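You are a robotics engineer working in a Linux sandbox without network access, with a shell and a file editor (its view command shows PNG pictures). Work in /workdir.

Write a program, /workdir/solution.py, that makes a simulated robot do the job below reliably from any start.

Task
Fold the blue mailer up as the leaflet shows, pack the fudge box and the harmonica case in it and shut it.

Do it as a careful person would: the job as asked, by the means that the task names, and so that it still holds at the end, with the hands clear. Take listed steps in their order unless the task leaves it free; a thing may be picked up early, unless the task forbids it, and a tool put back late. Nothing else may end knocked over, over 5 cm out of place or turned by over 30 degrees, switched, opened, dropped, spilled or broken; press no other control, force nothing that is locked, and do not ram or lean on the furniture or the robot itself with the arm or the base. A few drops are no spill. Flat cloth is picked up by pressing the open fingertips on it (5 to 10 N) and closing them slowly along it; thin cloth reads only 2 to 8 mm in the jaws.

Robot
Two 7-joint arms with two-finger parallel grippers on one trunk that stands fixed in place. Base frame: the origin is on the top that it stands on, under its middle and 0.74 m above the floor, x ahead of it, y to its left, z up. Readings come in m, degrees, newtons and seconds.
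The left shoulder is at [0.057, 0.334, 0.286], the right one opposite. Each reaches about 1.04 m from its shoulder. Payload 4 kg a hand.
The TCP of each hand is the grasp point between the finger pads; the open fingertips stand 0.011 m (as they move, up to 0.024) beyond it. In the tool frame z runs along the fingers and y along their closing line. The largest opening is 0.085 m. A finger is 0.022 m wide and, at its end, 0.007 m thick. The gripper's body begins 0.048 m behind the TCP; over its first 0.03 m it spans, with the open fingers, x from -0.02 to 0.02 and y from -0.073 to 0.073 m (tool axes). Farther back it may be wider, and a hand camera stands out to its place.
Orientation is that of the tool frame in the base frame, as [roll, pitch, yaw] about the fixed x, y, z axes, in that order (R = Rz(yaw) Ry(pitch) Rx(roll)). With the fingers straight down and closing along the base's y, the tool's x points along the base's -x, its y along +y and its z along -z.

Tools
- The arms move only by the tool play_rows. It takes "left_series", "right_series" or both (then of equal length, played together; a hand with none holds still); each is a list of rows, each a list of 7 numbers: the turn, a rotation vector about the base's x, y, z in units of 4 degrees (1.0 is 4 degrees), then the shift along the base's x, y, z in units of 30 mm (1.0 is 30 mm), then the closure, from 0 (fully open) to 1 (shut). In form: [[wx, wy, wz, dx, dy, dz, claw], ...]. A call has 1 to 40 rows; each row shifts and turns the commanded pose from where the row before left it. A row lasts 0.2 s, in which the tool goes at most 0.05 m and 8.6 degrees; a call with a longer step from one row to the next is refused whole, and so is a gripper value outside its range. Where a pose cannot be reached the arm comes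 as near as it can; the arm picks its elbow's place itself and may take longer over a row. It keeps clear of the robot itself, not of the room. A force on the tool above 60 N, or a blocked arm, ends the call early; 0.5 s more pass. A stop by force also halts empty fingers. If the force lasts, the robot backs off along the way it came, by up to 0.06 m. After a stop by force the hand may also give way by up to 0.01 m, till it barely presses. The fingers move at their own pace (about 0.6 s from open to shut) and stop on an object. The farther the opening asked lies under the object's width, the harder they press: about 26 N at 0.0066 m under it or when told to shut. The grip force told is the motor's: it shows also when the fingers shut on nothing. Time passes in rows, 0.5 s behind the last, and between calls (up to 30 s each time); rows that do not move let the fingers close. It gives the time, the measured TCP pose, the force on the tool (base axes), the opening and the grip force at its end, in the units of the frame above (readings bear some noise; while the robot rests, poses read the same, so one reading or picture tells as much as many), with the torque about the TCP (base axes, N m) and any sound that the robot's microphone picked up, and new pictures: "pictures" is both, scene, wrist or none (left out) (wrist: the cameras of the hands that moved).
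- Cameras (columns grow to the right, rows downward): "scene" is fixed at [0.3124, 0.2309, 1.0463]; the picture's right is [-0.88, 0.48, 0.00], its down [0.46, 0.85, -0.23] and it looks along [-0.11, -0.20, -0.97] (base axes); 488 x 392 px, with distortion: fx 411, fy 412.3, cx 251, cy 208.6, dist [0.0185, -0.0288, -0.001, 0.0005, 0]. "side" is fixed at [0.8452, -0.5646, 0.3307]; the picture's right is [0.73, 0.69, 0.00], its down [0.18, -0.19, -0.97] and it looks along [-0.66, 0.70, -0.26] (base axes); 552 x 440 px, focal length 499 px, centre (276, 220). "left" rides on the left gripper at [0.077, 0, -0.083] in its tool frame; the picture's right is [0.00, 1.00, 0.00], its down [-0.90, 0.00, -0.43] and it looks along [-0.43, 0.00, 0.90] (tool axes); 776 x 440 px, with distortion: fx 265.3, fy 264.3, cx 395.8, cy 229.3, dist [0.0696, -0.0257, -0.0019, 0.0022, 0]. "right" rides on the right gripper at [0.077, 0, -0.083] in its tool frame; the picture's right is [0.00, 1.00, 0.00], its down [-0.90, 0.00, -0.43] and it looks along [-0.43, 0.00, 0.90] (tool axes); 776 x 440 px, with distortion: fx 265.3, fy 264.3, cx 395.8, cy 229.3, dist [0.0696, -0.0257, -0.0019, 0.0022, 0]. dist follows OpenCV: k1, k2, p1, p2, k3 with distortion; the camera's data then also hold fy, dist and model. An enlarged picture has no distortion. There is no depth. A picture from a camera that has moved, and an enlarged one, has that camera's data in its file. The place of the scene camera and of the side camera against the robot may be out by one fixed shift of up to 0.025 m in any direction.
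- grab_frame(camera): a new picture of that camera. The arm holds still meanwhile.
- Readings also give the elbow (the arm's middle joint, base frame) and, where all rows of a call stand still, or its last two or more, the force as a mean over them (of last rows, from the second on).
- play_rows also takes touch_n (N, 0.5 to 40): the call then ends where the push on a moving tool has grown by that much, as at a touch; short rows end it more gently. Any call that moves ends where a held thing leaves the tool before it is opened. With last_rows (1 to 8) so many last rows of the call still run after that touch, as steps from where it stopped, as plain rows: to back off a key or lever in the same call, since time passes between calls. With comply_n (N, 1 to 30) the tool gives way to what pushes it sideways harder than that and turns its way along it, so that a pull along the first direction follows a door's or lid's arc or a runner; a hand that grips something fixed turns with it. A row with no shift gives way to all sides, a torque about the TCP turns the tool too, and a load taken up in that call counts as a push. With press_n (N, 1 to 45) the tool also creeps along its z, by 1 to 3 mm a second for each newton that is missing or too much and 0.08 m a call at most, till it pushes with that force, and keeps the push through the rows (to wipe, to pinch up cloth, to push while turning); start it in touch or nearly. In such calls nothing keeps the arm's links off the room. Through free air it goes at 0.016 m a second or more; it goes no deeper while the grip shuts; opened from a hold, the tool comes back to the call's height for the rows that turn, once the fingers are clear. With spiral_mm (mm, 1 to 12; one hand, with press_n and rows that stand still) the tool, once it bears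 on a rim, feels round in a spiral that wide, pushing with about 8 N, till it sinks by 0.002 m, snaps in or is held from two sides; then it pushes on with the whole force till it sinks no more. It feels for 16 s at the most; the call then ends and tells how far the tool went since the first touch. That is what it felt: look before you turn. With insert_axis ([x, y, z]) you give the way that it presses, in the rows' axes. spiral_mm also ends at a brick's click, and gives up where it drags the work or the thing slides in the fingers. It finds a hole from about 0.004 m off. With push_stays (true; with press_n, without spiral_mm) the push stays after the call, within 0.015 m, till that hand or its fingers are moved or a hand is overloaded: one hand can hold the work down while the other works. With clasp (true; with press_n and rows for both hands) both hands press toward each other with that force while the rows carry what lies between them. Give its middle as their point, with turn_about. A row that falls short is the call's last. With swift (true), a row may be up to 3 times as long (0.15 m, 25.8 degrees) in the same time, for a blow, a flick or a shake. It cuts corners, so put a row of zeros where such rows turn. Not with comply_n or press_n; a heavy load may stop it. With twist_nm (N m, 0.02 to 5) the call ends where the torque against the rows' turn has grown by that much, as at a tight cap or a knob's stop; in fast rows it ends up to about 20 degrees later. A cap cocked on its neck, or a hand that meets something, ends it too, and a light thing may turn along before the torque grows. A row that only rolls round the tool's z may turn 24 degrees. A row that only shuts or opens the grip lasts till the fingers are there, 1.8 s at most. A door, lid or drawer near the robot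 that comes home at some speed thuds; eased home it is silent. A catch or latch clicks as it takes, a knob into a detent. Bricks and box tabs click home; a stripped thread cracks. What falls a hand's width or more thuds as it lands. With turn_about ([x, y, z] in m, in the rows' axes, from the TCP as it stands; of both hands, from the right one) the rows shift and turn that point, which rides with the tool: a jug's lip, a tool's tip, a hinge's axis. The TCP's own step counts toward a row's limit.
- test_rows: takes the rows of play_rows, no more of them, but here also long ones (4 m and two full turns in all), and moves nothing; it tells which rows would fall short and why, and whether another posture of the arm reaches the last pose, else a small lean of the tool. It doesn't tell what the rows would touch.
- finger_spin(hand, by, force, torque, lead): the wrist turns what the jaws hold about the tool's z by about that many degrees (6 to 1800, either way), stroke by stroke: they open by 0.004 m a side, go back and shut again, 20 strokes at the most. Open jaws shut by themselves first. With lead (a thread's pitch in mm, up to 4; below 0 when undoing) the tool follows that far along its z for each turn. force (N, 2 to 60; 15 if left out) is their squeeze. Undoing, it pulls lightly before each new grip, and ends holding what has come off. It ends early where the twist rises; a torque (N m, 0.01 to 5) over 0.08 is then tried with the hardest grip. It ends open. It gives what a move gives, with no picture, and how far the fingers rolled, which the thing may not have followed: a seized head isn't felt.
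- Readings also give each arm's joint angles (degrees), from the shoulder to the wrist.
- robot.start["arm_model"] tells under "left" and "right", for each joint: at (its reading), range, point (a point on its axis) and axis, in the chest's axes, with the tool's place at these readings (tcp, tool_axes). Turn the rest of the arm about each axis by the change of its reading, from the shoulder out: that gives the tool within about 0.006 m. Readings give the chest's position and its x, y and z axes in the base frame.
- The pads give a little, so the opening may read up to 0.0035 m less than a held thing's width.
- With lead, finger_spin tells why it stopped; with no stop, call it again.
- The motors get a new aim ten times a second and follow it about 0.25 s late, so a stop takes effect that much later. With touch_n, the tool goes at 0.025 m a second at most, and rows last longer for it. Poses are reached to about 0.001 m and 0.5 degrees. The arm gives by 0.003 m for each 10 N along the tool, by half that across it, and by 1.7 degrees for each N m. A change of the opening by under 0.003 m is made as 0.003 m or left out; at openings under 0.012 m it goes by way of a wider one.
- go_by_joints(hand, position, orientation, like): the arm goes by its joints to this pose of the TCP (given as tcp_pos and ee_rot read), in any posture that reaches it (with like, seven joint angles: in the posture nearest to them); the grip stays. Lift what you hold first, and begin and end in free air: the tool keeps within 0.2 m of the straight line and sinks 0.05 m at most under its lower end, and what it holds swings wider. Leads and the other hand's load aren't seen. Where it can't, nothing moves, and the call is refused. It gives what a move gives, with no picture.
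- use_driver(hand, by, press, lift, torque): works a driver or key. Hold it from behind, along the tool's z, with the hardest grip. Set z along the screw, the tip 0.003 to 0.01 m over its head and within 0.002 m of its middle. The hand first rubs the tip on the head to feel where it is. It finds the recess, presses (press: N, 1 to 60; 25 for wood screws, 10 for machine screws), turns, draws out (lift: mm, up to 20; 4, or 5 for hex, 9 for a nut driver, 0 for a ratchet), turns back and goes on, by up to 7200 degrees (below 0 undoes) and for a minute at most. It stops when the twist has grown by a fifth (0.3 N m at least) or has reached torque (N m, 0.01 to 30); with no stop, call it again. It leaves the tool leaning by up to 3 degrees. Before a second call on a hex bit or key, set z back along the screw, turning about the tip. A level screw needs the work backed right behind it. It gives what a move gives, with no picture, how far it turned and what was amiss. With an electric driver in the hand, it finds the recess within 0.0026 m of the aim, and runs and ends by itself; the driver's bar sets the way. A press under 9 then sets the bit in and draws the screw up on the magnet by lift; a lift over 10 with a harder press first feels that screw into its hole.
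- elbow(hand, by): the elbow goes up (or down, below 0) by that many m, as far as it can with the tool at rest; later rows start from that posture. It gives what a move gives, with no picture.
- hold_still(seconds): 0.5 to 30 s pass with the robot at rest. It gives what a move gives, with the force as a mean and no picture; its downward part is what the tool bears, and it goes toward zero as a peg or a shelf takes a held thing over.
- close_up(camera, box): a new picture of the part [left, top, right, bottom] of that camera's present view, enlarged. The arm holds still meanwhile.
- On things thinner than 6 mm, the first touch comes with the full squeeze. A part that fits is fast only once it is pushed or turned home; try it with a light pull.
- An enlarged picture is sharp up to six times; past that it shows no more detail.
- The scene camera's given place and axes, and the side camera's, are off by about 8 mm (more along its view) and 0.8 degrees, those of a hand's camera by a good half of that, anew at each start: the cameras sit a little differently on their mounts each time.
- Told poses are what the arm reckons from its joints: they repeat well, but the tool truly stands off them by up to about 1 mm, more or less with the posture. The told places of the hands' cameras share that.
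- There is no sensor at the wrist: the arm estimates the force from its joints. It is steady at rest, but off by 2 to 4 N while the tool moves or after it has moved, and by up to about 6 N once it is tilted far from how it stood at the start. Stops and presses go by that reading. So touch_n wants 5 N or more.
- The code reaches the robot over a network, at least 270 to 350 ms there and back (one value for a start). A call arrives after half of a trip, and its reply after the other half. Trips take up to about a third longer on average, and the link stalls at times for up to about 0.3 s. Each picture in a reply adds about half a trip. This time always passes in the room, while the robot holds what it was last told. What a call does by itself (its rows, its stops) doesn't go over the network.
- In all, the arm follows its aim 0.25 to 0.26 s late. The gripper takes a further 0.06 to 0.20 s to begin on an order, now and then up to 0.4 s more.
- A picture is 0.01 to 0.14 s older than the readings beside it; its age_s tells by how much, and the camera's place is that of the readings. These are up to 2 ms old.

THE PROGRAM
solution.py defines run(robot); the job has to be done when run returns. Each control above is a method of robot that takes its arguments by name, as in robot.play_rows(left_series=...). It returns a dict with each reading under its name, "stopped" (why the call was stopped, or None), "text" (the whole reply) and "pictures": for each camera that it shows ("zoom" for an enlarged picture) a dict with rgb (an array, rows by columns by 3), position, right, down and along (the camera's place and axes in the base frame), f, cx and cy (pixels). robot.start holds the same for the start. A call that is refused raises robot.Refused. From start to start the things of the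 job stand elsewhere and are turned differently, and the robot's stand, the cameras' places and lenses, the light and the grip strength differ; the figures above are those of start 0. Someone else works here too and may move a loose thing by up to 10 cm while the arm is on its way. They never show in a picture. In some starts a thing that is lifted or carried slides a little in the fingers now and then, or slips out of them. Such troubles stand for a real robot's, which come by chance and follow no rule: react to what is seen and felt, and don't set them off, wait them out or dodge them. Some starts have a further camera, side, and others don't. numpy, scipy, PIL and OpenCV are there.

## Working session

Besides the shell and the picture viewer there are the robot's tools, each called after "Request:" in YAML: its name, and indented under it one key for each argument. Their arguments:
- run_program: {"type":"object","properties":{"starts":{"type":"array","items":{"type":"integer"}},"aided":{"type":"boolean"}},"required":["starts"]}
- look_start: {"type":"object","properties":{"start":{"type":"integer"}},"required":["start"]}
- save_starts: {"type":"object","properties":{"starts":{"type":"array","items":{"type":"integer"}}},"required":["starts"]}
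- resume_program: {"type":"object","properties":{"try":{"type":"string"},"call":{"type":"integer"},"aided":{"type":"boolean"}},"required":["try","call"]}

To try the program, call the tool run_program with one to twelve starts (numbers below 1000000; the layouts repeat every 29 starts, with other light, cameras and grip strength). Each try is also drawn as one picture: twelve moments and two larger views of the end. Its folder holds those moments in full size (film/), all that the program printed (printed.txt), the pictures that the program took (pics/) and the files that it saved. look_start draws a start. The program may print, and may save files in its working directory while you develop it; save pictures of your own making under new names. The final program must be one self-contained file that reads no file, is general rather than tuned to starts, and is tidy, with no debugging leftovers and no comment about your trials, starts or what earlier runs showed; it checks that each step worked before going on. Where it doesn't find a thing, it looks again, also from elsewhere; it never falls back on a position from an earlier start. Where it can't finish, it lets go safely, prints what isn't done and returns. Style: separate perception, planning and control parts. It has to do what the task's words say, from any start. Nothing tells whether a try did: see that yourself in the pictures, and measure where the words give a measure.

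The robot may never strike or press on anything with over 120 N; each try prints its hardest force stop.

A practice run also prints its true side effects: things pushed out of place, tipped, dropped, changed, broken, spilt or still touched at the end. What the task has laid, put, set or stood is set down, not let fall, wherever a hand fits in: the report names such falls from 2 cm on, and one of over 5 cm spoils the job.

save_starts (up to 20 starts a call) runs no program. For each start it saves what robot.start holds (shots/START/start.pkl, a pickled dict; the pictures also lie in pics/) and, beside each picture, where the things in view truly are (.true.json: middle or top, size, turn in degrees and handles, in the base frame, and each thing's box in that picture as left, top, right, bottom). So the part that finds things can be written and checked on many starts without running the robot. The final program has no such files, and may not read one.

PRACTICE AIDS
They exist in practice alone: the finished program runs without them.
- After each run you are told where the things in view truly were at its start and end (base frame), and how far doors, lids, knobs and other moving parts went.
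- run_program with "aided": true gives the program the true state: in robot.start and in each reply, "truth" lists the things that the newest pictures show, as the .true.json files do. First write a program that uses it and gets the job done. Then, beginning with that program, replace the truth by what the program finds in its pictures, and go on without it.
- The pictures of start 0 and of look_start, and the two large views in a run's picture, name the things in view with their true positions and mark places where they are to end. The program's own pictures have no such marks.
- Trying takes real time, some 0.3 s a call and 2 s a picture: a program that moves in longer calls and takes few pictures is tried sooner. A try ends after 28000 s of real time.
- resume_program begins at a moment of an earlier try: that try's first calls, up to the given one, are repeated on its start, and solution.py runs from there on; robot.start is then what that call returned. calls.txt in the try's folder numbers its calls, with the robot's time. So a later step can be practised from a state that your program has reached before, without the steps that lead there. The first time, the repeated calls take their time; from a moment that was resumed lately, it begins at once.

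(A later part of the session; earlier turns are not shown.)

View /workdir/v/a.png

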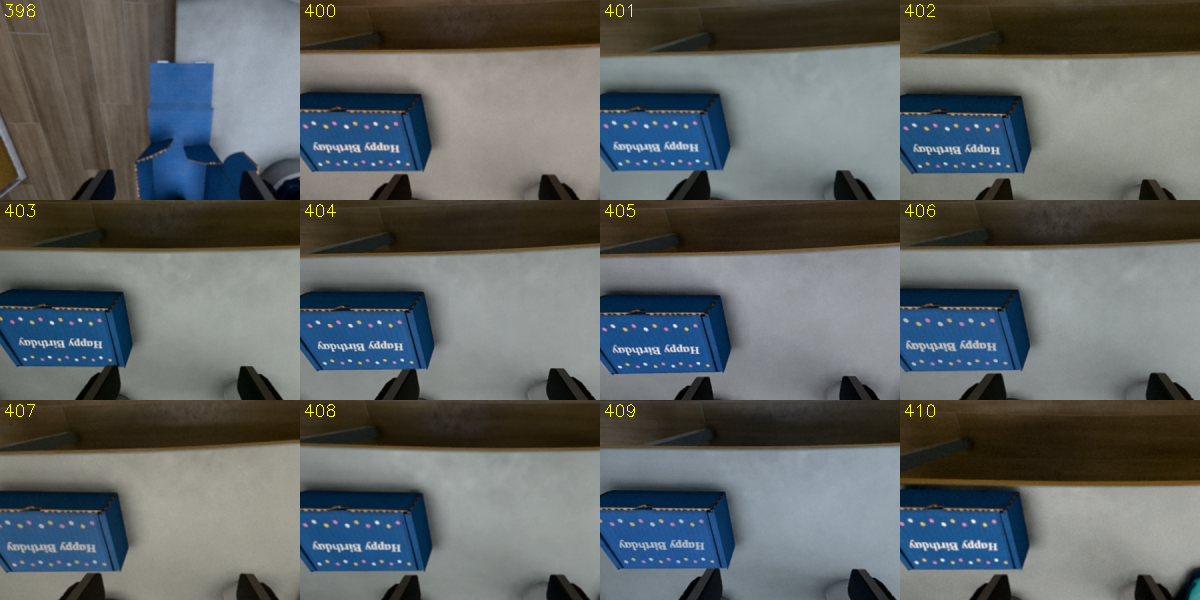

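```bash
cd /workdir && cat solution.py | sed -n 1,480p
```

```text
"""Folds the blue mailer, packs the fudge box and the harmonica case in it and shuts it.

Perception fits the known shapes of the blank, the box and the items to the hand cameras' pictures.
Planning turns their places into waypoints, control plays those, and the job strings the steps together.
One hand always holds the mailer while the other one folds; each crease is bent too far, as the card springs back.

Places on the table are (x, y, yaw) in m and degrees. Points of the mailer are in mm in its own frame:
x along the front wall, y from the middle of the base toward the lid, z up.
"""
import itertools
import re
from collections import namedtuple

import cv2
import numpy as np
from scipy.optimize import least_squares
from scipy.spatial.distance import cdist
from scipy.spatial.transform import Rotation

MM = 0.001


class Trouble(Exception):
    """A step did not work."""


def require(condition, complaint):
    if not condition:
        raise Trouble(complaint)


def vec(*values):
    return np.array(values, float)


def unit(v):
    return np.asarray(v, float) / np.linalg.norm(v)


def sin(degrees):
    return np.sin(np.radians(degrees))


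def cos(degrees):
    return np.cos(np.radians(degrees))


def wrap(degrees):
    return (degrees + 180) % 360 - 180


def bearing(v):
    return np.degrees(np.arctan2(v[1], v[0]))


def compass(degrees):
    return vec(cos(degrees), sin(degrees), 0)


def turn(axis, degrees):
    return Rotation.from_rotvec(unit(axis) * np.radians(degrees)).as_matrix()


def level_grid(xs, ys, z):
    x, y = np.meshgrid(xs, ys, indexing="ij")
    return np.stack([x, y, np.full(x.shape, z)], -1).astype(float)


FRONT, BACK, OUT, IN, UP = vec(0, -1, 0), vec(0, 1, 0), vec(1, 0, 0), vec(-1, 0, 0), vec(0, 0, 1)


def on_table(place, points):
    """Points of a thing (mm, its own frame) in the base frame."""
    return np.asarray(points, float) @ turn(UP, place[2]).T * MM + vec(place[0], place[1], 0)


def is_near(place, other, distance, angle):
    return np.hypot(*(place[:2] - other[:2])) <= distance and abs(wrap(place[2] - other[2])) <= angle


def aligned(place, other):
    """The place of a thing that looks the same after half a turn, with the yaw that is nearest to the other's."""
    return vec(*place[:2], other[2] + wrap(2 * (place[2] - other[2])) / 2)


# ================================================================================================ the things
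# Sizes in mm. `colour` weighs red, green and blue so that the item's top stands out from all around it;
# `hue` is the range by which that top is warmer in colour than the table, where it does not glare.
Item = namedtuple("Item", "name length width height colour hue")
FUDGE = Item("fudge box", 115, 50, 21, (2, 1, -2), (-0.15, 0.38))
HARMONICA = Item("harmonica case", 110, 36, 21, (1, -1, 0), (0.38, 5))
ITEMS = (FUDGE, HARMONICA)

CARD = 3.0
FRONT_OUTLINE = [(11, -118.5), (85, -118.5), (85, -116), (110, -114), (134, -101), (134, -62), (129, -57)]
FLAP_OUTLINE = [(134, -54.5), (153.3, -54.5), (153.3, -50.5), (160, -50.5), (222.7, -47.5),
                (222.7, 47.5), (160, 50.5), (153.3, 50.5), (153.3, 54.5), (134, 54.5)]
BACK_OUTLINE = [(129, 57), (134, 62), (134, 101), (110, 114), (85, 116), (86, 123), (100, 131), (114, 141), (124, 153),
                (132, 167), (132, 197), (77, 215), (77, 222.5), (71, 222.5), (71, 262), (66, 274), (54, 280), (0, 280)]
HALF_BLANK = FRONT_OUTLINE + FLAP_OUTLINE + BACK_OUTLINE
BLANK = np.array([(x, y, CARD) for x, y in HALF_BLANK] + [(-x, y, CARD) for x, y in HALF_BLANK[::-1]])
BOX = vec((-88.5, -55.4, 0), (88.5, 55.4, 66.5))    # opposite corners of the folded box
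LID_HINGE, LID_DEPTH = vec(55.5, 67), 103
EARS_MEET = vec(85.5, 0, 0)


# ================================================================================================ the robot
HANDS = ("left", "right")
OTHER = {"left": "right", "right": "left"}
SIGN = {"left": 1, "right": -1}
SHOULDER = {"left": vec(0.057, 0.334, 0.286), "right": vec(0.057, -0.334, 0.286)}
UPPER_ARM, FOREARM = 0.421, 0.314
LEAST_SPAN, MOST_SPAN = 0.252, 0.715    # from shoulder to wrist
MAX_OPENING = 0.085
STIFFNESS = 3200.0      # N/m along the tool


def tip_reach(opening):
    """How far the fingertips stand beyond the TCP at this opening."""
    return -0.033 + np.sqrt(0.0575 ** 2 - (opening / 2 - 0.0055) ** 2)


def rod(start, end, radius):
    """A rod as a row of balls (x, y, z, radius)."""
    count = int(np.linalg.norm(np.subtract(end, start)) / radius * 1.5) + 2
    return np.column_stack([np.linspace(start, end, count), np.full(count, radius)])


# The arms' columns, and the post of the scene camera between them.
STAND = np.vstack([rod(SHOULDER[hand] * (1, 1, 0), SHOULDER[hand], 0.048) for hand in HANDS]
                  + [rod((0, 0, 0.03), (0, 0, 0.05), 0.05), rod((0, 0, 0.05), (-0.13, 0, 0.7), 0.028)])


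class Pose:
    """A waypoint of one hand: TCP, tool axes, opening, the speed (m/s) on the way to it and a pause (s) at it."""

    def __init__(self, p, axes, opening, speed=0.2, pause=0.0):
        self.p, self.axes, self.opening, self.speed, self.pause = np.asarray(p, float), axes, opening, speed, pause

    def shifted(self, by=0.0, **changes):
        return Pose(**{"p": self.p + by, "axes": self.axes, "opening": self.opening, "speed": self.speed, **changes})

    def at_height(self, z, **changes):
        """The same pose with the lowest corner of the fingertips at height z."""
        along_x, along_y, along_z = self.axes[2]
        lowest = self.p[2] + along_z * tip_reach(self.opening) - abs(along_x) * 0.011 - abs(along_y) * (self.opening / 2 + 0.007)
        return self.shifted(UP * (z - lowest), **changes)

    def wrist(self):
        return self.p - 0.29 * self.axes[:, 2]

    def within_reach(self, hand):
        """The same pose; if the elbow cannot bend that far, leaned away from the shoulder about the fingertips."""
        span = self.wrist() - SHOULDER[hand]
        lack, axis = max(LEAST_SPAN - np.linalg.norm(span), 0), np.cross(unit(span), self.axes[:, 2])
        lean = Rotation.from_rotvec(axis * lack / 0.31 / max(axis @ axis, 0.25)).as_matrix()
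        tips = self.axes[:, 2] * tip_reach(self.opening)
        return self.shifted(tips - lean @ tips, axes=lean @ self.axes, pause=self.pause)

    def elbow(self, hand):
        """Where the elbow is when it points up."""
        span = self.wrist() - SHOULDER[hand]
        length, along = np.linalg.norm(span), unit(span)
        part = min((UPPER_ARM ** 2 - FOREARM ** 2 + length ** 2) / (2 * length), UPPER_ARM)
        return SHOULDER[hand] + along * part + unit(UP - along * along[2]) * np.sqrt(UPPER_ARM ** 2 - part ** 2)

    def roll(self, hand):
        """Where the hand's camera points, seen from the shoulder. The last joint ends near 180 degrees."""
        return wrap(bearing(self.axes[:, 0]) - bearing(self.wrist() - SHOULDER[hand]))

    def balls(self):
        """The room that the hand and its wrist take."""
        half, tip = self.opening / 2, tip_reach(self.opening)
        half_hand = [(0, half + 0.004, tip - 0.01, 0.012), (0, half + 0.006, tip - 0.03, 0.014), (0, half + 0.02, -0.035, 0.017),
                     (0, 0.055, -0.08, 0.018), (0.05, 0.025, -0.165, 0.028)]
        balls = np.vstack([half_hand, np.multiply(half_hand, (1, -1, 1, 1)), (0.08, 0, -0.095, 0.025), (0, 0, -0.075, 0.035),
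                           rod((0, 0, -0.12), (0, 0, -0.29), 0.048)])
        return np.column_stack([self.p + balls[:, :3] @ self.axes.T, balls[:, 3]])

    def fingers(self):
        """The corners of the solids that hide part of this hand's own picture."""
        half, tip = self.opening / 2, tip_reach(self.opening)
        pad = itertools.product((-0.014, 0.014), (half - 0.003, half + 0.012), (tip + 0.003, tip - 0.04))
        links = [(x, y, z) for x in (-0.023, 0.023)
                 for y, z in ((half - 0.003, tip - 0.033), (half + 0.036, tip - 0.04), (0.076, -0.06), (0, -0.06))]
        return [self.p + (solid * vec(1, sign, 1)) @ self.axes.T for solid in (np.array(list(pad)), np.array(links)) for sign in (1, -1)]


# ================================================================================================ perception
# How far a camera may be off: its shift (m), its turn (rad) and how far blue bleeds over an edge (px).
MOUNT_SPREAD = vec(0.003, 0.003, 0.008, 0.006, 0.006, 0.006, 1.0)
FAINT, PLAIN = 0.14, 0.25    # how much an item stands out where it is just to be seen, and where there is no doubt
Sight = namedtuple("Sight", "place contrast")
UNSEEN = Sight(None, 0)
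BALL = np.array([unit(v) for v in itertools.product((-1, 0, 1), repeat=3) if any(v)])


def true_shadows(rgb):
    """Undoes the toe of the cameras' tone curve, which makes dark things look more colourful than they are."""
    light = np.where(rgb > 10, ((rgb + 14) / 269) ** 2.4, rgb / 3295)
    toe = np.minimum(light.min(-1, keepdims=True), 0.04)
    return 255 * (light + np.sqrt(toe / 6.25) - toe) ** (1 / 2.2)


def is_blue(rgb):
    red, green, blue = np.moveaxis(rgb + 2, -1, 0)
    return (blue > 1.27 * red) & (blue > 1.1 * green) & (blue > 22)


def warmth(rgb):
    return np.log((rgb[..., 0] + 5) / (rgb[..., 2] + 5))


class View:
    """One picture with its camera's model, and with its colours set so that the table is grey.
    `mount` corrects the told place of the camera. Where the `hidden` solids stand in the picture, it reads NaN."""

    def __init__(self, camera, picture, mount, hidden=()):
        self.camera, self.picture, self.mount = camera, picture, mount
        self.position = np.array(picture["position"], float)
        self.axes = np.array([picture["right"], picture["down"], picture["along"]], float)
        self.rgb = true_shadows(cv2.GaussianBlur(np.asarray(picture["rgb"], np.float32), (0, 0), 0.6))
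        self.rgb[self.cover(hidden)] = np.nan
        table = self.colours(level_grid(np.arange(0, 0.3, 0.005), np.arange(-0.46, 0.55, 0.005), 0.0))
        table = table[np.isfinite(table[..., 0]) & ~is_blue(table)] + 1
        if len(table) > 50:
            self.rgb /= np.median(table / table[:, 1:2], axis=0)

    def project(self, points, mount=None):
        mount = self.mount if mount is None else mount
        local = (points - self.position) @ self.axes.T @ Rotation.from_rotvec(mount[3:6]).as_matrix() + mount[:3]
        depth = np.maximum(local[..., 2], 1e-3)
        x, y = local[..., 0] / depth, local[..., 1] / depth
        k1, k2, p1, p2, k3 = self.picture.get("dist", (0, 0, 0, 0, 0))
        square = np.minimum(x * x + y * y, 3.2)
        gain = 1 + k1 * square + k2 * square ** 2 + k3 * square ** 3
        near_x, near_y = np.clip(x, -2, 2), np.clip(y, -2, 2)
        x = x * gain + 2 * p1 * near_x * near_y + p2 * (square + 2 * near_x ** 2)
        y = y * gain + 2 * p2 * near_x * near_y + p1 * (square + 2 * near_y ** 2)
        f = vec(self.picture["f"], self.picture.get("fy", self.picture["f"]))
        return np.stack([x, y], -1) * f + (self.picture["cx"], self.picture["cy"])

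    def cover(self, solids):
        """Which pixels the convex solids (arrays of corners) cover."""
        mask = np.zeros(self.rgb.shape[:2], np.uint8)
        for corners in solids:
            if np.min((corners - self.position) @ self.axes[2]) > 0.01:
                cv2.fillConvexPoly(mask, cv2.convexHull(np.round(self.project(corners)).astype(np.int32)), 1)
        return mask > 0

    def pixels(self, uv):
        """Colours at a two-dimensional array of picture points; NaN where nothing is seen."""
        uv = np.clip(uv, -10, 1e4).astype(np.float32)
        return cv2.remap(self.rgb, uv[..., 0], uv[..., 1], cv2.INTER_LINEAR, borderValue=(np.nan,) * 3)

    def colours(self, points):
        return self.pixels(self.project(points))

    def blue_share(self, points):
        """The share of the lines of sight through these points that end on blue card."""
        colours = self.colours(points)
        return is_blue(colours).sum() / max(np.isfinite(colours[..., 0]).sum(), 1)

    def blue_edges(self, edges, reach):
        """Looks across each expected edge (point, direction, outward direction) for where the blue ends.
        Returns which were found, the picture points and the edges' normals there."""
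        points, tangents, outward = edges
        uv = self.project(points)
        along = self.project(points + tangents * MM) - uv
        across = self.project(points + outward * MM) - uv
        normals = np.stack([along[:, 1], -along[:, 0]], -1) / (np.linalg.norm(along, axis=1, keepdims=True) + 1e-9)
        normals *= np.sign(np.sum(normals * across, 1, keepdims=True))
        limit = 1.5 + reach * self.picture["f"] / np.linalg.norm(points - self.position, axis=1)
        span = int(min(limit.max(), 90)) + 5
        offsets = np.arange(-span, span + 1)
        colours = self.pixels(uv[:, None] + offsets[:, None] * normals[:, None])
        blue, level = is_blue(colours), np.maximum(colours[..., 2] - colours[..., 0], 0)
        fall = level[:, 2:-4] - level[:, 4:-2]
        fits = blue[:, :-6] & ~blue[:, 6:] & np.isfinite(level[:, 6:] + fall) & (np.abs(offsets[3:-3]) <= limit[:, None])
        score = np.where(fits, fall, 0)
        best = np.clip(score.argmax(1), 1, score.shape[1] - 2)
        before, peak, after = (np.nan_to_num(fall[np.arange(len(uv)), best + k]) for k in (-1, 0, 1))
        shift = np.clip(0.5 * (after - before) / np.maximum(2 * peak - before - after, 1e-3), -0.5, 0.5)
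        return score.max(1) > 6, uv + (offsets[3:-3][best] + shift)[:, None] * normals, normals


def edge_samples(lines, spacing=5.0):
    """Points along straight edges (start, end, outward direction; mm), with each edge's two directions."""
    rows = []
    for start, end, outward in lines:
        length = np.linalg.norm(end - start)
        for distance in np.arange(3 + (length - 6) % spacing / 2, length - 2.99, spacing):
            rows.append((start + (end - start) * distance / length, (end - start) / length, outward))
    return np.moveaxis(np.array(rows), 1, 0)


def flat_edges(outline, signs=(1, -1)):
    """The edges of card that lies flat. The outline runs counter-clockwise for x > 0; sign -1 mirrors it."""
    return edge_samples([(vec(s * x0, y0, CARD), vec(s * x1, y1, CARD), unit((s * (y1 - y0), x0 - x1, 0)))
                         for (x0, y0), (x1, y1) in zip(outline, outline[1:]) for s in signs])


def box_edges(view, place):
    """The edges of the folded box at which its blue ends for a camera that looks at it from the front.
    Shadow takes a little off the walls' feet, and the pale cut edge a little off the front wall's rim."""
    (_, front, _), (side, back, top) = BOX
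    eye = (view.position - vec(place[0], place[1], 0)) @ turn(UP, place[2]) / MM
    lines = [(vec(-side, y, z), vec(side, y, z), outward) for y, z, outward in ((front + 3, 0, FRONT), (front, top - 5.7, UP))]
    for sign in (1, -1):
        x, z = (side - 2, 0) if sign * eye[0] > side else (side + 1.7, top)
        lines.append((vec(sign * x, front, z), vec(sign * x, back, z), sign * OUT))
    return edge_samples(lines, 4)


def search_near(sights, place, reach):
    """The place within reach at which most edges have blue inside them and none outside; `sights` pairs views with edges."""
    shifts = level_grid(*[np.arange(-reach, reach + MM, 0.004)] * 2, 0).reshape(-1, 1, 3)
    best = (-1, place)
    for yaw in place[2] + 3 * np.arange(-int(reach / 0.008), int(reach / 0.008) + 1):
        score = 0
        for view, (points, _, outward) in sights:
            inside, outside = (view.colours(on_table((*place[:2], yaw), (points + gap * outward)[::2]) + shifts) for gap in (-4, 4))
            score = score + (is_blue(inside) & ~is_blue(outside) & np.isfinite(outside[..., 0])).sum(1)
        if score.max() > best[0]:
            best = (score.max(), vec(*place[:2], yaw) + shifts[score.argmax(), 0])
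    return best[1]


def fit_place(sights, place, reach, calibrate=False):
    """Moves the mailer till its edges lie on those in the pictures.
    With `calibrate` the cameras' mounts are fitted too. Returns the place and the share of the edges that agree."""
    mounts = {view.camera: view.mount for view, _ in sights} if calibrate else {}
    state = np.concatenate([place, *mounts.values()])
    prior = np.concatenate([place, np.zeros(len(state) - 3)])
    spread = np.concatenate([vec(0.05, 0.05, 20)] + [MOUNT_SPREAD] * len(mounts))

    def placed(edges, place):
        return on_table(place, edges[0]), *(edges[1:] @ turn(UP, place[2]).T)

    def misfits(state, found):
        tried, parts = dict(zip(mounts, state[3:].reshape(-1, len(MOUNT_SPREAD)))), []
        for (view, edges), (seen, uv, normals) in zip(sights, found):
            mount = tried.get(view.camera, view.mount)
            parts.append(np.sum((view.project(on_table(state, edges[0][seen]), mount) - uv[seen]) * normals[seen], 1) + mount[6])
        return np.concatenate(parts)

    for reach in np.geomspace(reach, 0.002, 5):
        found = [view.blue_edges(placed(edges, state), reach) for view, edges in sights]
        if sum(seen.sum() for seen, _, _ in found) < 12:
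            return state[:3], 0.0
        state = least_squares(lambda s: np.concatenate([misfits(s, found), (s - prior) / spread]), state,
                              loss="cauchy", f_scale=max(0.7, 200 * reach), x_scale=spread).x
        for mount, fitted in zip(mounts.values(), state[3:].reshape(-1, len(MOUNT_SPREAD))):
            mount[:] = fitted
    in_view = sum(np.isfinite(view.colours(on_table(state, edges[:1]))[..., 0]).sum() for view, edges in sights)
    return state[:3], float(np.sum(np.abs(misfits(state, found)) < 1.5) / max(in_view, 30))


def search_blank(views, step=0.005):
    """The rough place of the flat blank: where its shape covers most blue and has least blue around it."""
    xs, ys = np.arange(-0.25, 0.7, step), np.arange(-0.7, 0.7, step)
    colours = np.array([view.colours(level_grid(xs, ys, CARD * MM)) for view in views])
    evidence = np.where(is_blue(colours).any(0), 1.0, np.where(np.isfinite(colours[..., 0]).any(0), -0.6, 0))
    half = int(0.31 / step)
    evidence = np.pad(evidence.astype(np.float32), half)
    best = (-np.inf, None)
    for yaw in range(-180, 180, 3):
        corners = np.round((on_table((0, 0, yaw), BLANK)[:, 1::-1] / step + half) * 8).astype(np.int32)
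        inside = cv2.fillPoly(np.zeros((2 * half + 1,) * 2, np.float32), [corners], 1, shift=3)
        score = cv2.matchTemplate(evidence, 2 * inside - cv2.dilate(inside, np.ones((7, 7))), cv2.TM_CCORR)
        i, j = np.unravel_index(score.argmax(), score.shape)
        if score[i, j] > best[0]:
            best = (score[i, j], vec(xs[i], ys[j], yaw))
    return best[1]


def table_edge(views):
    """How far ahead the table ends: where its hue gives way to that of the floor."""
    xs = np.arange(0.12, 0.6, 0.001)
    colours = np.concatenate([view.colours(level_grid(xs, np.arange(-0.4, 0.4, 0.004), 0.0)) for view in views], axis=1)
    colours[is_blue(colours)] = np.nan
    hue = np.ma.median(np.ma.masked_invalid(warmth(colours)), axis=1).filled(np.nan)
    rise = np.nan_to_num(hue[8:] - hue[:-8])
    first = np.flatnonzero(rise > 0.15)
    if not len(first):
        return xs[-1]
    near = slice(first[0], first[0] + 12)
    return float(np.average(xs[4:-4][near], weights=np.maximum(rise[near], 0)))


def search_top(view, item, centre, reach, yaws, step, flank=(0, 0, 0)):
    """The best rectangle of the item's size and colour at its height, within `reach` (x, y) of the centre.
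    The item's own sides show beside it as far as `flank`. Returns its place and how much it stands out."""
    length, width = round(item.length * MM / step), round(item.width * MM / step)
    band, count = max(2, round(0.003 / step)), int(np.hypot(*reach) / step)
    margin = band + round(np.linalg.norm(flank) / step)
    us = (np.arange(-count - margin, count + margin + length) - (length - 1) / 2) * step
    vs = (np.arange(-count - margin, count + margin + width) - (width - 1) / 2) * step
    shifts = level_grid(*[np.arange(-count, count + 1) * step] * 2, 0.0)
    best = (vec(*centre, 0), -np.inf)
    for yaw in yaws:
        axes = turn(UP, yaw)
        colours = view.colours(level_grid(us, vs, 0.0) @ axes.T + vec(*centre, item.height * MM))
        seen, warm = np.isfinite(colours[..., 0]), warmth(colours)
        in_hue = (warm > np.where(colours[..., 0] > 240, 0.02, 0.07)) & (warm < item.hue[1])
        layers = (colours @ vec(*item.colour), colours.mean(-1), in_hue, seen)
        sums = [cv2.integral(np.where(seen, layer, 0).astype(float)) for layer in layers]

        def means(u, v, long, wide):
            u0, u1, v0, v1 = (slice(margin + k, margin + k + 2 * count + 1) for k in (u, u + long, v, v + wide))
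            *totals, area = (s[u1, v1] - s[u0, v1] - s[u1, v0] + s[u0, v0] for s in sums)
            return np.where(area > 0.4 * long * wide, totals / np.maximum(area, 1), np.nan)

        def borders(gap, du=0, dv=0):
            return np.array([means(min(du, 0) - gap, 0, band, width)[0], means(max(du, 0) + gap + length - band, 0, band, width)[0],
                             means(0, min(dv, 0) - gap, length, band)[0], means(0, max(dv, 0) + gap + width - band, length, band)[0]])

        tint, light, alike = means(0, 0, length, width)
        du, dv, _ = np.round(flank @ axes / step).astype(int)
        steps = ((borders(0) + tint) / 2 - (borders(band) + borders(band, du, dv)) / 2) / (light + 25)
        steps[:2] = np.where(np.isnan(steps[:2]), 0.85 * np.minimum(steps[1::-1], steps[2:].min(0)), steps[:2])    # one end may be hidden
        steps = np.nan_to_num(steps, nan=-1.0)
        offsets = (shifts @ axes.T)[..., :2]
        allowed = (alike > 0.6) & np.all(np.abs(offsets) <= reach, -1)
        score = np.where(allowed, (steps.min(0) + 0.5 * np.minimum(steps, 0.6).mean(0)) / 1.5, -1)
        i, j = np.unravel_index(score.argmax(), score.shape)
        if score[i, j] > best[1]:
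            best = (vec(*(centre + offsets[i, j]), yaw), score[i, j])
    return best


def match_item(view, item, centre, reach):
    """The place at which the item most likely lies flat on the table, and how much it stands out there."""
    rough, _ = search_top(view, item, centre, reach, range(0, 180, 6), 0.003)
    flank = (view.position - rough) * (1, 1, 0) * item.height * MM / view.position[2]
    return Sight(*search_top(view, item, rough[:2], (0.012, 0.012), rough[2] + np.arange(-8, 8.1, 1), 0.001, flank))


def plainer(sight, other):
    return other if other.contrast > sight.contrast else sight


def share_inside(view, item, place):
    """How much of the item's top is seen through the opening of the box."""
    step = 2
    colours = view.colours(on_table(place, level_grid(np.arange(-72, 73, step), np.arange(-46, 47, step), BOX[1, 2])))
    least, most = item.hue
    return np.sum((warmth(colours) > least) & (warmth(colours) < most)) * step ** 2 / (0.75 * item.length * item.width)


def stray_blue(view, place):
    """How much blue card is seen around the folded box, as a share of the box's own area in the picture."""
    def cover(margin):
        return view.cover([on_table(place, list(itertools.product(*(BOX + margin * vec((-1, -1, 0), (1, 1, 1))).T)))])

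    return (is_blue(view.rgb) & cover(50) & ~cover(6)).sum() / max(cover(0).sum(), 1)


class Eyes:
    """Takes pictures and marks the robot's own parts in them."""

    def __init__(self, robot, hands):
        self.robot, self.hands = robot, hands
        self.mounts = {camera: np.zeros_like(MOUNT_SPREAD) for camera in HANDS + ("scene",)}

    def view(self, camera):
        picture = self.robot.grab_frame(camera=camera)["pictures"][camera]
        balls, hidden = [STAND], []
        for hand in HANDS:
            pose, elbow = self.hands.measured(hand), self.hands.elbow(hand)
            balls += [rod(SHOULDER[hand], elbow, 0.05), rod(elbow, pose.wrist(), 0.05)]
            if hand == camera:
                hidden += pose.fingers()
            else:
                balls.append(pose.balls() + vec(0, 0, 0, 0.005))
        hidden += [ball[:3] + BALL * ball[3] for ball in np.vstack(balls)]
        return View(camera, picture, self.mounts[camera], hidden)


# ================================================================================================ planning
```

```bash
cd /workdir && sed -n 480,1000p solution.py
```

```text
# ================================================================================================ planning
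# The paths with which a hand takes hold of the mailer and lets it go, and the thickness that it pinches.
Hold = namedtuple("Hold", "take leave thickness", defaults=[None])
# A way of shifting an item. The yaw of its two places is the heading of the grip.
Way = namedtuple("Way", "hand stand lean place goal path")


def interpolate(hand, start, path):
    """The poses that the hand passes, one for each row. It never rolls across the last joint's stop."""
    def heading(pose):
        return bearing(pose.wrist() - SHOULDER[hand]) + pose.roll(hand)

    steps = []
    for goal in (pose.within_reach(hand) for pose in path):
        shift, widening = goal.p - start.p, goal.opening - start.opening
        spin = np.degrees(Rotation.from_matrix(goal.axes @ start.axes.T).as_rotvec())
        if abs(spin[2]) > 60 and abs(heading(goal) - heading(start) - spin[2]) > 180:
            spin -= 360 * unit(spin)
        count = max(np.linalg.norm(shift) / min(0.2 * goal.speed, 0.049), np.linalg.norm(spin) / 8.4,
                    abs(widening) / min(0.2 * goal.speed, 0.03))
        count = max(1, int(np.ceil(count - 1e-6)))
        for part in np.arange(1, count + 1) / count:
            axes = Rotation.from_rotvec(np.radians(spin * part)).as_matrix() @ start.axes
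            steps.append(Pose(start.p + shift * part, axes, start.opening + widening * part, speed=1.0))
        steps += steps[-1:] * round(goal.pause / 0.2)
        start = goal
    return steps


class Side:
    """Waypoints of one hand in the frame of a thing; for the right hand x is mirrored, so x points to the hand's own side."""

    def __init__(self, place, hand="left"):
        self.place, self.hand = place, hand
        self.axes = turn(UP, place[2]) @ np.diag([SIGN[hand], 1.0, 1.0])

    def points(self, points):
        return on_table(self.place, np.multiply(points, (SIGN[self.hand], 1, 1)))

    def patch(self, xs, ys, z=0):
        return self.points(level_grid(np.linspace(*xs, 6), np.linspace(*ys, 6), z))

    def at(self, p, camera=FRONT, forward=0.0, outward=0.0, opening=0.0, finger=None, speed=200, pause=0.0):
        """The tool points down with its camera toward `camera`, and its wrist leans forward and outward by these angles.
        At p is the middle of the fingertips, or the pad's edge of the finger on side `finger`. Lengths are in mm."""
        lean = turn(OUT, forward) @ turn(BACK, outward)
        z, x = self.axes @ lean @ -UP, self.axes @ lean @ camera
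        axes = np.column_stack([x, np.cross(z, x), z])
        offset = vec(0, 0, tip_reach(opening * MM))
        if finger is not None:
            offset[1] = np.sign(axes[:, 1] @ self.axes @ finger) * opening * MM / 2
        return Pose(self.points(p) - axes @ offset, axes, opening * MM, speed * MM, pause)


def hand_beside(place):
    return "left" if place[1] > 0 else "right"


# ---- where the hands wait and look from
def survey_pose(hand, number=0):
    """High over the table: 0, 1 and 2 look at its middle in different ways, 3 at its far end on this side."""
    side = Side(vec(0.27, 0, 90), hand)
    return (side.at((140, 0, 340), forward=10, opening=85), side.at((160, 20, 240), IN, opening=85), over_flap(side),
            side.at((520, 50, 260), compass(-45), opening=85))[number]


def aside(hand):
    return Side(vec(0.27, 0, 90), hand).at((650, 0, 300), compass(-45), opening=85)


def waiting(side):
    return side.at((180, -70, 200), forward=10, opening=85)


def over_flap(side):
    return side.at((135, 0, 200), OUT, opening=85)


def before_flap(side):
    return side.at((200, -130, 150), compass(-45), opening=85)


def ways_out(here):
    """Where a hand may go first when it gives up its work: straight up, or back along its fingers."""
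    return here.shifted(UP * max(0.02, 0.24 - here.p[2]), speed=0.08), here.shifted(-0.11 * here.axes[:, 2], speed=0.08)


# ---- where the work is done
def work_place(edge):
    """Between the arms and well before the post, with most of the base on the table."""
    return vec(min(0.27, edge - 0.02), 0.01, 90)


def rim_margin(place, edge):
    """How far the rim of the front wall lies inside the table's edge, where the finger lifts it."""
    return edge - on_table(place, (40, FRONT_OUTLINE[0][1], 0))[0]


def opening_place(edge):
    """Where the front wall is lifted: with its rim well on the table or clear beyond it."""
    place = work_place(edge)
    margin = rim_margin(place, edge)
    return place + vec(margin - (min(margin, -0.028) if margin < 0.005 else max(margin, 0.038)), 0, 0)


def is_ready(place, edge):
    return is_near(place, opening_place(edge), 0.025, 10) and not -0.015 < rim_margin(place, edge) < 0.025


def swinging_place(edge):
    """Where the back wall is creased: only that wall has to lie on the table."""
    return work_place(edge + 0.055)


def drawn_out(edge):
    """Where the lid is out from under the post: farther forward or, if the table ends too soon for that, beside it."""
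    return vec(0.34, 0.01, 90) if edge > 0.3 else vec(edge + 0.04, 0.135, 90)


class Room:
    """The part of the table that the blank and the fingers pass over on the way from one place to the work place."""
    STEP, ORIGIN = 0.002, vec(-0.4, -0.8)

    def __init__(self, place, edge):
        ready, work = opening_place(edge), work_place(edge)
        out = drawn_out(edge)
        stops = [place, vec(*ready[:2], place[2]), ready, work, swinging_place(edge), out, vec(out[0], *work[1:])]
        shapes = [on_table(between, BLANK) for start, end in zip(stops, stops[1:]) for between in np.linspace(start, end, 20)]
        shapes += [on_table(work, [(-x, -y, 0), (x, -y, 0), (x, y, 0), (-x, y, 0)]) for x, y in ((250, 60), (175, 120))]
        free = np.ones((600, 800), np.uint8)
        for shape in shapes:
            cv2.fillPoly(free, [self.cells(shape)[:, ::-1].copy()], 0)
        self.distance = cv2.distanceTransform(free, cv2.DIST_L2, 5) * self.STEP

    def cells(self, points):
        return np.clip(np.round((points[..., :2] - self.ORIGIN) / self.STEP), 0, (599, 799)).astype(np.int32)

    def gap(self, item, place):
        top = level_grid(np.linspace(-0.5, 0.5, 13) * item.length, np.linspace(-0.5, 0.5, 3) * item.width, 0)
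        return self.distance[tuple(self.cells(on_table(place, top)).reshape(-1, 2).T)].min()


def parking_places(hand, edge):
    """Places before this hand's column, about lengthwise toward it, the handiest first."""
    for y, twist in itertools.product((0.32, 0.35, 0.38, 0.41, 0.44), (0, 25, -25)):
        place = vec(min(0.265, edge - 0.045), SIGN[hand] * y, 0)
        yield vec(*place[:2], bearing(place - SHOULDER[hand]) + twist)


def staging_place(side):
    """Beside the box, far enough from the shoulder for an upright grip."""
    return vec(*side.points((170, 2, 0))[:2], side.place[2] - 90)


# ---- holding the mailer
def press(side, spot, force=35, high=0.12, **stance):
    """Comes down on the card and bears on it."""
    pose = side.at((*spot, CARD), **stance)
    return [pose.at_height(high), pose.at_height(0.012, pause=0.2), pose.at_height(0.002 - force / STIFFNESS, speed=0.04, pause=0.2)]


def press_hold(side, spot, **stance):
    path = press(side, spot, **stance)
    return Hold(path, [path[0], waiting(side)])


def hold_base(side):
    return press_hold(side, (0, 38), force=32, camera=BACK, forward=-12, opening=85)


def hold_flap(side):
    return press_hold(side, (202, 15), forward=15)


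def hold_flap_root(side):
    return press_hold(side, (100, 12), high=0.1, forward=15, opening=60)


def hold_between_ears(side):
    """Like hold_flap_root, but it leaves the front wall room to be bent far over."""
    stance = dict(forward=6, opening=60)
    way = [side.at(p, **stance) for p in ((140, -10, 130), (95, 0, 100), (95, 0, 30), (95, 24, 20))]
    return Hold(way + press(side, (95, 24), high=0.02, **stance), way[::-1] + [waiting(side)])


def hold_ears(side):
    """Draws each ear in, which sets its wall upright, then pinches both and bears down."""
    def at(y, z, opening, x=85.5, **pace):
        return side.at((x, y, z), forward=22, opening=opening, **pace)

    grip = dict(speed=100, pause=0.8)
    back = [at(20, 110, 50, 90), at(20, 28, 50, 90), at(20, 28, 0, **grip), at(13, 12, 0, speed=40, pause=0.8), at(13, 12, 30, **grip)]
    front = [at(-12, 28, 30), at(-12, 28, 0, **grip), at(-4, 12, 0, speed=40, pause=0.8), at(-4, 12, 30, **grip)]
    both = [at(6, 12, 30, speed=60, pause=0.6), at(6, 12, 0, **grip), at(6, -3, 0, speed=40)]
    return Hold(back + front + both, [at(6, 8, 0, pause=0.6), at(6, 8, 30, **grip), at(6, 108, 30)], CARD)


def hold_side_wall(side):
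    def at(y, z, opening, **pace):
        return side.at((85, y, z), forward=24, opening=opening, **pace)

    return Hold([side.at((110, -60, 130), forward=24, opening=35), at(-28, 85, 35), at(-8, 44, 35, speed=80),
                 at(-8, 44, 0, speed=60, pause=0.6), at(-8, 39, 0, speed=30)],
                [at(-8, 43, 0), at(-8, 43, 35, speed=80, pause=0.6), at(-30, 90, 35), side.at((140, -70, 140), forward=25), waiting(side)],
                3 * CARD)


def slide_box(hand, place, goal):
    """Takes the box along by the side wall that this hand pinches."""
    stops = np.linspace(place, place + vec(*(goal - place)[:2], wrap(goal[2] - place[2])), 4)
    return [hold_side_wall(Side(stop, hand)).take[-1].shifted(0.004 * UP, speed=0.05, pause=0.2) for stop in stops]


def hold_rim(side):
    """Bears on the side wall's top, clear of the closing lid."""
    def at(z, **pace):
        return side.at((92, 8, z), compass(-30), forward=30, outward=20, **pace)

    return Hold([at(120), at(78), at(56, speed=30)], [at(78, speed=60), at(120), waiting(side)])


def drag(place, edge):
    """For each hand that takes part, the paths down onto the flat blank and on with it toward the opening place.
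    Fingertips slip on card for about half the way, so they aim beyond it. Turning takes both hands."""
    goal = opening_place(edge)
    error = vec(*(goal - place)[:2], wrap(goal[2] - place[2]))
    far = np.hypot(*error[:2]) > 0.03
    stroke = 1.7 * error * (1, 1, 0 if far else 1)
    stroke /= max(1, np.hypot(*stroke[:2]) / 0.15, abs(stroke[2]) / 35)
    paths = {}
    for hand in [OTHER[hand_beside(place)]] if far else HANDS:
        spot = (0 if far else 105, max(0, (goal[0] - edge) / MM + 55))
        poses = [press(Side(place + part * stroke, hand), spot, force=14, high=0.06, forward=10) for part in np.linspace(-0.25, 0.75, 5)]
        paths[hand] = poses[0], [down.shifted(speed=0.06) for _, _, down in poses[1:]] + [poses[-1][-1], poses[-1][0]]
    return paths


# ---- front and back wall
def lift_front(side):
    """One finger bears against the front wall's rim and takes it up along its arc."""
    def rim(angle, radius, dz=0, **pace):
        return side.at((40, -54 - radius * cos(angle), radius * sin(angle) + dz), OUT, forward=6, opening=55, finger=FRONT, **pace)

    return ([rim(0, 72, 60), rim(0, 72, 12, pause=0.6), rim(0, 72, -2.5, speed=30), rim(0, 57, -2.5, speed=20)]
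            + [rim(angle, 57, dz, speed=40) for angle, dz in ((5, -2.5), (15, -2), (30, -2))]
            + [rim(50, 57, -2, speed=40, pause=1.0), rim(35, 62), rim(25, 80), rim(25, 80, 50)])


def bend_front(side, farthest, pause):
    """The shut fingers get behind the raised front wall and bend it over."""
    def at(angle, radius=50, dz=0, **pace):
        return side.at((30, -62 - radius * cos(angle), radius * sin(angle) + 1 + dz), forward=20, **pace)

    over = [at(*stop, speed=55) for stop in ((20, 58), (35, 54), (50, 52), (70, 50), (90, 50), (105, 50), (120, 50), (130, 50))]
    rest = 0.5 * farthest - 10
    back = [at(angle, 52, speed=80) for angle in np.linspace(farthest - 10, rest, 5)]
    return [at(20, 85, 50), at(9, 80), at(9, 68, pause=0.6)] + over + [at(farthest, speed=30, pause=pause)] + back + [at(rest, 52, 70)]


def front_grip(side, opening=0, lean=0, up=38, tilt=0, **pace):
    """Pinches the front wall `up` mm above its foot, while the base is tilted about the back wall's crease."""
    p = (45, 54 - 108 * cos(tilt) - up * sin(lean), 108 * sin(tilt) + up * cos(lean) + 1.5)
    return side.at(p, OUT, forward=lean, opening=opening, **pace)


def pinch_front(side):
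    return [front_grip(side, 45, 25, 100), front_grip(side, 45, 25, speed=80), front_grip(side, 20, 25, speed=60),
            front_grip(side, 0, 25, speed=50, pause=0.6), front_grip(side, 0, 8)]


def hold_back_wall(side):
    stance = dict(camera=BACK, forward=-10)
    return Hold([side.at((65, 108, 40), **stance)] + press(side, (65, 108), force=30, high=0.03, **stance),
                [side.at((65, 108, 30), **stance), side.at((85, 108, 150), BACK), side.at((200, 0, 180), IN, forward=15)])


def swing_base(side):
    """The lid lies under the post, so the back wall is creased by swinging the base up against it."""
    up = [front_grip(side, lean=5, tilt=10, speed=80)] + [front_grip(side, tilt=tilt, speed=80) for tilt in (20, 30, 45, 60, 75, 86)]
    return up + [front_grip(side, tilt=99, speed=40, pause=4.4)] + [front_grip(side, tilt=tilt, speed=80) for tilt in (85, 70, 55)]


def free_lid(side, out):
    """Draws the blank out to where the lid can spring up, and lays it back."""
    far, before = (Side(place, side.hand) for place in (out, vec(out[0], *side.place[1:])))
    return ([front_grip(far, tilt=tilt, speed=100) for tilt in (55, 40, 25, 12, 5)]
            + [front_grip(before, tilt=5, speed=80), front_grip(side, tilt=6, speed=80), front_grip(side, lean=10, speed=50)])


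def leave_front(side):
    return [front_grip(side, 0, 30), front_grip(side, 50, 40, speed=60, pause=0.2), front_grip(side, 50, 40, 100)]


def bend_back(side):
    """The shut fingers get behind the lid, leaning away from the post, follow it down to the back wall and bend that far over."""
    def at(angle, radius=None, dz=0, **pace):
        y, z = (226 * cos(angle), 226 * sin(angle) - 22) if radius is None else (radius * cos(angle), radius * sin(angle))
        lean = np.clip((90 - angle) / 45, 0, 1)
        return side.at((50 + 6 * lean, 66 + y, z + dz), compass(-45), 5 * lean, 11 * lean, **pace)

    way = [at(angle, speed=80) for angle in (60, 75, 90)]
    way += [at(angle, radius, speed=80) for angle, radius in ((105, 204), (120, 200), (132, 190), (133, 120), (132, 60))]
    return ([side.at((60, -40, 230), compass(-45), forward=10), at(50, dz=70), at(35, dz=85), at(35, pause=0.6), at(45, speed=80)]
            + way + [at(140, 58, speed=40), at(147, 56, speed=30, pause=4.4)]
            + [pose.shifted(speed=0.1) for pose in way[:1:-1]] + [at(70), at(70, dz=70), side.at((80, -60, 270), compass(-45), forward=10)])


# ---- ears and side walls
def bend_front_ear(side):
    def at(fold, z=9, radius=39, **pace):
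        p = (85 + radius * cos(fold) + 11 * sin(fold), -56 + radius * sin(fold) - 11 * cos(fold), z)
        return side.at(p, compass(90 + max(fold, 10)), (24 if fold < 90 else 16) * cos(fold), 18 * sin(max(fold, 0)), **pace)

    return ([side.at((140, -100, 100), IN, forward=20), at(-60, 85, 55), at(-60, 9, 55), at(-30)]
            + [at(fold, speed=60) for fold in (0, 20, 45, 70, 95, 120, 135)] + [at(148, speed=40, pause=3.8)]
            + [at(fold, speed=80) for fold in (135, 120, 95, 65)] + [at(65, 110, pause=0.4)])


def bend_back_ear(side):
    def at(p, lean, **pace):
        return side.at(p, compass(-45), 0.75 * lean, 0.6 * lean, **pace)

    def ear(fold, lean, z, **pace):
        return at((85 + 39 * cos(fold) + 11 * sin(fold), 59 - 39 * sin(fold) + 11 * cos(fold), z), lean, **pace)

    way = ((0, 42, 28), (20, 40, 28), (45, 35, 28), (70, 30, 31), (95, 22, 31), (115, 20, 28), (130, 18, 17))
    back = ((130, 18, 16), (115, 20, 28), (95, 22, 32), (70, 25, 32))
    return ([at((150, -20, 110), 25), at((165, 40, 60), 38), at((158, 100, 28), 42), at((118, 100, 28), 42, speed=60, pause=0.6)]
            + [ear(*stop, speed=60) for stop in way] + [ear(148, 15, 10, speed=40, pause=3.8)]
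            + [ear(*stop, speed=80) for stop in back] + [at((130, 10, 35), 25), at((140, 0, 100), 15)])


def raise_side_wall(side):
    """Lifts the inner wall by its rim, pinches it and pulls the outer wall upright with it."""
    def at(x, z, opening=55, finger=OUT, forward=10, outward=0, **pace):
        return side.at((x, -3, z), FRONT, forward, outward, opening, finger, **pace)

    def rim(angle, radius, dz=0, **pace):
        return at(158 + radius * cos(angle), radius * sin(angle) + dz, forward=12, outward=5, **pace)

    def held(angle, opening=0, **pace):
        return at(88.2 + 71.5 * cos(angle), 44 + 64 * sin(angle), opening, None, **pace)

    return ([at(200, 120), rim(0, 75, 60), rim(0, 75).at_height(0.008), rim(0, 75, speed=30).at_height(-0.0025),
             rim(0, 58, speed=20).at_height(-0.0025, pause=0.6)]
            + [rim(angle, radius, speed=40) for angle, radius in ((5, 58), (15, 58), (30, 58), (50, 59))]
            + [rim(65, 61, speed=40, pause=1.0), rim(50, 70, speed=80), rim(35, 80), rim(25, 80, -24, pause=0.8)]
            + [rim(angle, 66, -22, speed=50) for angle in (27, 37, 50, 70)]
            + [at(162, 44, speed=50, pause=0.8), at(162, 44, 14, speed=60), held(0, speed=40, pause=0.8)],
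            [held(angle, speed=60) for angle in (15, 30, 45, 60, 75)]
            + [held(89, speed=40, pause=2.8), held(70, speed=80), held(55, speed=80), held(55, 30, pause=0.8),
               at(140, 130, 30, None, speed=80)])


def roll_side_wall(side):
    """The inner finger sweeps the inner wall over the ears and down; the outer one keeps the outer wall upright."""
    def at(x, z, opening, y=28, forward=36, speed=60, pause=0.0):
        return side.at((x, y, z), forward=forward, opening=opening, finger=IN, speed=speed, pause=pause)

    return [at(180, 135, 30, 0, 15, 200), at(180, 92, 30, 10, speed=200), at(140, 95, 40), at(105, 102, 55), at(80, 99, 65),
            at(62, 84, 65, pause=0.8), at(59, 72, 65), at(58, 58, 65, pause=0.8), at(58, 54, 32, speed=30, pause=0.4),
            at(58, 40, 32, speed=40), at(60, 27, 30, speed=40, pause=0.8), astride(side, 22, 16, 20), astride(side, 14, 16, 20)]


def astride(side, z, opening, speed=100, pause=0.0):
    """The fingers on both faces of the rolled wall; between them the links bear on its top."""
    return side.at((84, 28, z), forward=36, opening=opening, speed=speed, pause=pause)


def leave_side_wall(side):
    return [astride(side, 22, 0, pause=0.6), astride(side, 22, 30, 200, 0.8), side.at((84, 8, 122), forward=36, opening=30)]


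# ---- lid
def on_lid(angle, distance, behind=0.0):
    """y and z of a point of the lid, which is upright at 0 degrees and shut at 90."""
    return LID_HINGE + distance * vec(-sin(angle), cos(angle)) + behind * vec(cos(angle), sin(angle))


def on_tuck(angle, fold, distance, behind=0.0):
    return on_lid(angle, LID_DEPTH) + on_lid(angle + fold, distance, behind) - LID_HINGE


def bend_wing(side):
    def at(p, forward, outward, **pace):
        return side.at(p, compass(-45), forward, outward, **pace)

    def wing(fold, lid, forward, outward, **pace):
        p = (77 + 42 * cos(fold) + 11 * sin(fold), *on_lid(lid, 50, 11 * cos(fold) - 42 * sin(fold)))
        return at(p, forward, outward, **pace)

    way = ((0, 0, 28, 25), (20, 8, 28, 25), (45, 8, 28, 23), (70, 4, 28, 20), (95, 0, 30, 18), (120, -4, 32, 16), (145, -8, 32, 15))
    return ([at((165, 0, 130), 28, 22), at((165, 85, 120), 28, 25), at((122, 85, 118), 28, 25, speed=80, pause=0.6)]
            + [wing(*stop, speed=60) for stop in way] + [wing(176, -20, 32, 15, speed=40, pause=3.8)]
            + [wing(*stop, speed=80) for stop in way[:2:-1]] + [at((140, -30, 130), 28, 15)])


def crease_tuck(side):
    """The path to the pinch on the tuck, and the one that bends it over while the lid leans back."""
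    def at(lid, fold, opening=0, distance=25, **pace):
        return side.at((35, *on_tuck(lid, fold, distance)), IN, lid + fold, 15, opening, **pace)

    return ([side.at((120, -10, 260), compass(-120), forward=10, opening=60), at(-8, 0, 60, 90), at(-8, 0, 60, speed=80),
             at(-8, 0, speed=60, pause=0.6)],
            [at(lid, fold, speed=60) for lid, fold in np.linspace((-8, 0), (-42, 108), 9)[1:]] + [at(-42, 108, pause=3.8)]
            + [at(lid, fold, speed=80) for lid, fold in np.linspace((-42, 108), (-24, 62), 4)[1:]]
            + [at(-24, 62, 40, speed=80, pause=0.6), at(-24, 62, 40, 90), side.at((170, -40, 240), forward=15, opening=40)])


def close_lid(side):
    """One finger brings the lid down; the other bends the tuck under and leads it in behind the front wall."""
    def one(lid, distance, forward=0, opening=85, dz=0, **pace):
        y, z = on_lid(lid, distance, CARD / 2)
        return side.at((28, y, z + dz), IN, forward, 12, opening, BACK, **pace)

    def both(lid, fold, distance, down_tuck, speed):
        span = on_lid(lid, distance, CARD / 2) - on_tuck(lid, fold, down_tuck, CARD / 2)
        return one(lid, distance, bearing(span), np.linalg.norm(span), speed=speed)

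    return ([side.at((120, -10, 260), compass(-120), opening=85), one(-38, 112, dz=80), one(-38, 112, speed=80, pause=0.6)]
            + [one(lid, distance, speed=80) for lid, distance in ((-20, 95), (0, 92), (15, 90), (30, 88))]
            + [one(42, 86, -8, speed=60), one(52, 84, -10, speed=60), one(52, 84, -10, 55, speed=60, pause=0.8)]
            + [both(52, *stop, 40) for stop in ((68, 80, 40), (85, 72, 40), (100, 65, 39), (110, 62, 38))]
            + [both(52, 110, 62, 38, 40).shifted(pause=0.8)]
            + [both(*stop, 30) for stop in ((57, 109, 62, 34), (63, 107, 63, 28), (71, 103, 66, 21))]
            + [both(71, 103, 66, 21, 30).shifted(pause=0.8), one(73, 68, 10, 65, speed=40), one(78, 78, 5, 75, speed=40),
               one(84, 85, 0, 75, speed=40), one(90, 85, 0, 75, -2, speed=20, pause=3.8), one(90, 85, 0, 75, 15, speed=30),
               one(90, 85, 0, 75, 90), waiting(side)])


def push_back(side, distance):
    """The open fingers push the shut box toward the robot by its front wall."""
    def at(y, z, **pace):
        return side.at((0, y, z), forward=25, opening=85, **pace)

    return [at(-130, 150), at(-100, 18), at(-78, 18, speed=60), at(distance / MM - 70, 18, speed=30, pause=0.4),
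            at(-100, 18), at(-130, 150)]


# ---- the items
def item_grip(item, place, lean, gap=-6, dz=0, back=0, **pace):
    """Fingers on the item's long sides, `gap` mm wider than it; the wrist leans toward the item's heading.
    A far lean, which an item close to the shoulder needs, takes it nearer to that end."""
    tips = (np.clip(4 * (lean - 33), 0, 30), 0, dz + (3 + 11 * sin(lean) if lean else 12))
    pose = Side(place).at(tips, OUT, outward=lean, opening=item.width + gap, **pace)
    return pose.shifted(-pose.axes[:, 2] * back * MM, pause=pose.pause)


def over_item(item, place, lean):
    return item_grip(item, place, lean, 22, back=110)


def carry(item, place, goal, lean, edge):
    """Low over the table, round the column of the arm on that side."""
    column = SHOULDER[hand_beside(goal)]

    def polar(place):
        offset = place[:2] - column[:2]
        return vec(np.linalg.norm(offset), bearing(offset), place[2])

    start, end = polar(place), polar(goal)
    end[2] = start[2] + end[1] - start[1] + wrap(end[2] - end[1] - start[2] + start[1])
    way = []
    for radius, angle, yaw in np.linspace(start, end, 9):
        x, y, _ = column + radius * compass(angle)
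        way.append(vec(min(x, max(edge - 0.03, place[0], goal[0])), y, yaw))
    return [item_grip(item, where, lean, dz=15, speed=80) for where in way]


def item_balls(item, place):
    reach = (item.length - item.width) / 2 + 5
    return rod(*on_table(place, [(-reach, 0, 0), (reach, 0, 0)]), (item.width / 2 + 3) * MM)


def box_balls(place):
    """The room that the folded box takes with its lid open."""
    lines = [(68, y, 48, 23) for y in (-35, -12, 12, 35)] + [(50, 50, 110, 45), (50, 85, 160, 45), (45, 80, 200, 45)]
    return np.vstack([rod(*on_table(place, [(-x, y, z), (x, y, z)]), radius * MM) for x, y, z, radius in lines])


def is_passable(hand, poses, obstacles):
    for pose in poses:
        elbow = pose.elbow(hand)
        balls = np.vstack([pose.balls(), rod(elbow, pose.wrist(), 0.048), rod(elbow, (elbow + SHOULDER[hand]) / 2, 0.05)])
        gap = np.min(cdist(balls[:, :3], obstacles[:, :3]) - balls[:, 3:] - obstacles[:, 3])
        if gap < 0.006 or not LEAST_SPAN + 0.006 < np.linalg.norm(pose.wrist() - SHOULDER[hand]) < MOST_SPAN or abs(pose.roll(hand)) > 150:
            return False
    return True


def arm_balls(hand, pose):
    return np.vstack([rod(SHOULDER[hand], pose.elbow(hand), 0.06), rod(pose.elbow(hand), pose.wrist(), 0.06), pose.balls()])


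def ways_to_shift(stands, item, place, goal, edge, obstacles):
    """The ways in which the item can be taken to the goal, the most upright grips first.
    `stands` has for each hand that may do it the poses of both hands beforehand."""
    for lean, hand, turns in itertools.product(range(0, 49, 3), stands, itertools.product((0, 180), repeat=2)):
        here, there = (vec(*where[:2], wrap(where[2] + half_turn)) for where, half_turn in zip((place, goal), turns))
        path = [over_item(item, here, lean), item_grip(item, here, lean, 22), *carry(item, here, there, lean, edge),
                item_grip(item, there, lean), over_item(item, there, lean)]
        around = np.vstack([obstacles, arm_balls(OTHER[hand], stands[hand][OTHER[hand]])])
        if is_passable(hand, path, around) and is_passable(hand, interpolate(hand, stands[hand][hand], path[:1]), around):
            yield Way(hand, stands[hand], lean, here, there, path)


def into_box(side, item, place, depth):
    """The paths that bring the item over the box, down into it till the fingertips are at height `depth`, and the hand out again."""
    def at(z, y=0, gap=-6, **pace):
        return side.at((0, y, z), IN, opening=item.width + gap, **pace)

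    return ([item_grip(item, place, 0, dz=103, speed=100), side.at((110, -25, 115), compass(-120), opening=item.width - 6, speed=100),
             at(115, -20, speed=100), at(80, -6, speed=80)],
            [at(depth + 8, speed=60), at(depth, speed=30)],
            [at(depth, gap=4, speed=40, pause=0.8), at(80, -6, 4, speed=80), at(120, -30, 4), waiting(side)])


# ================================================================================================ control
class Hands:
    """Plays waypoints on both arms and keeps track of what they were last told."""
```

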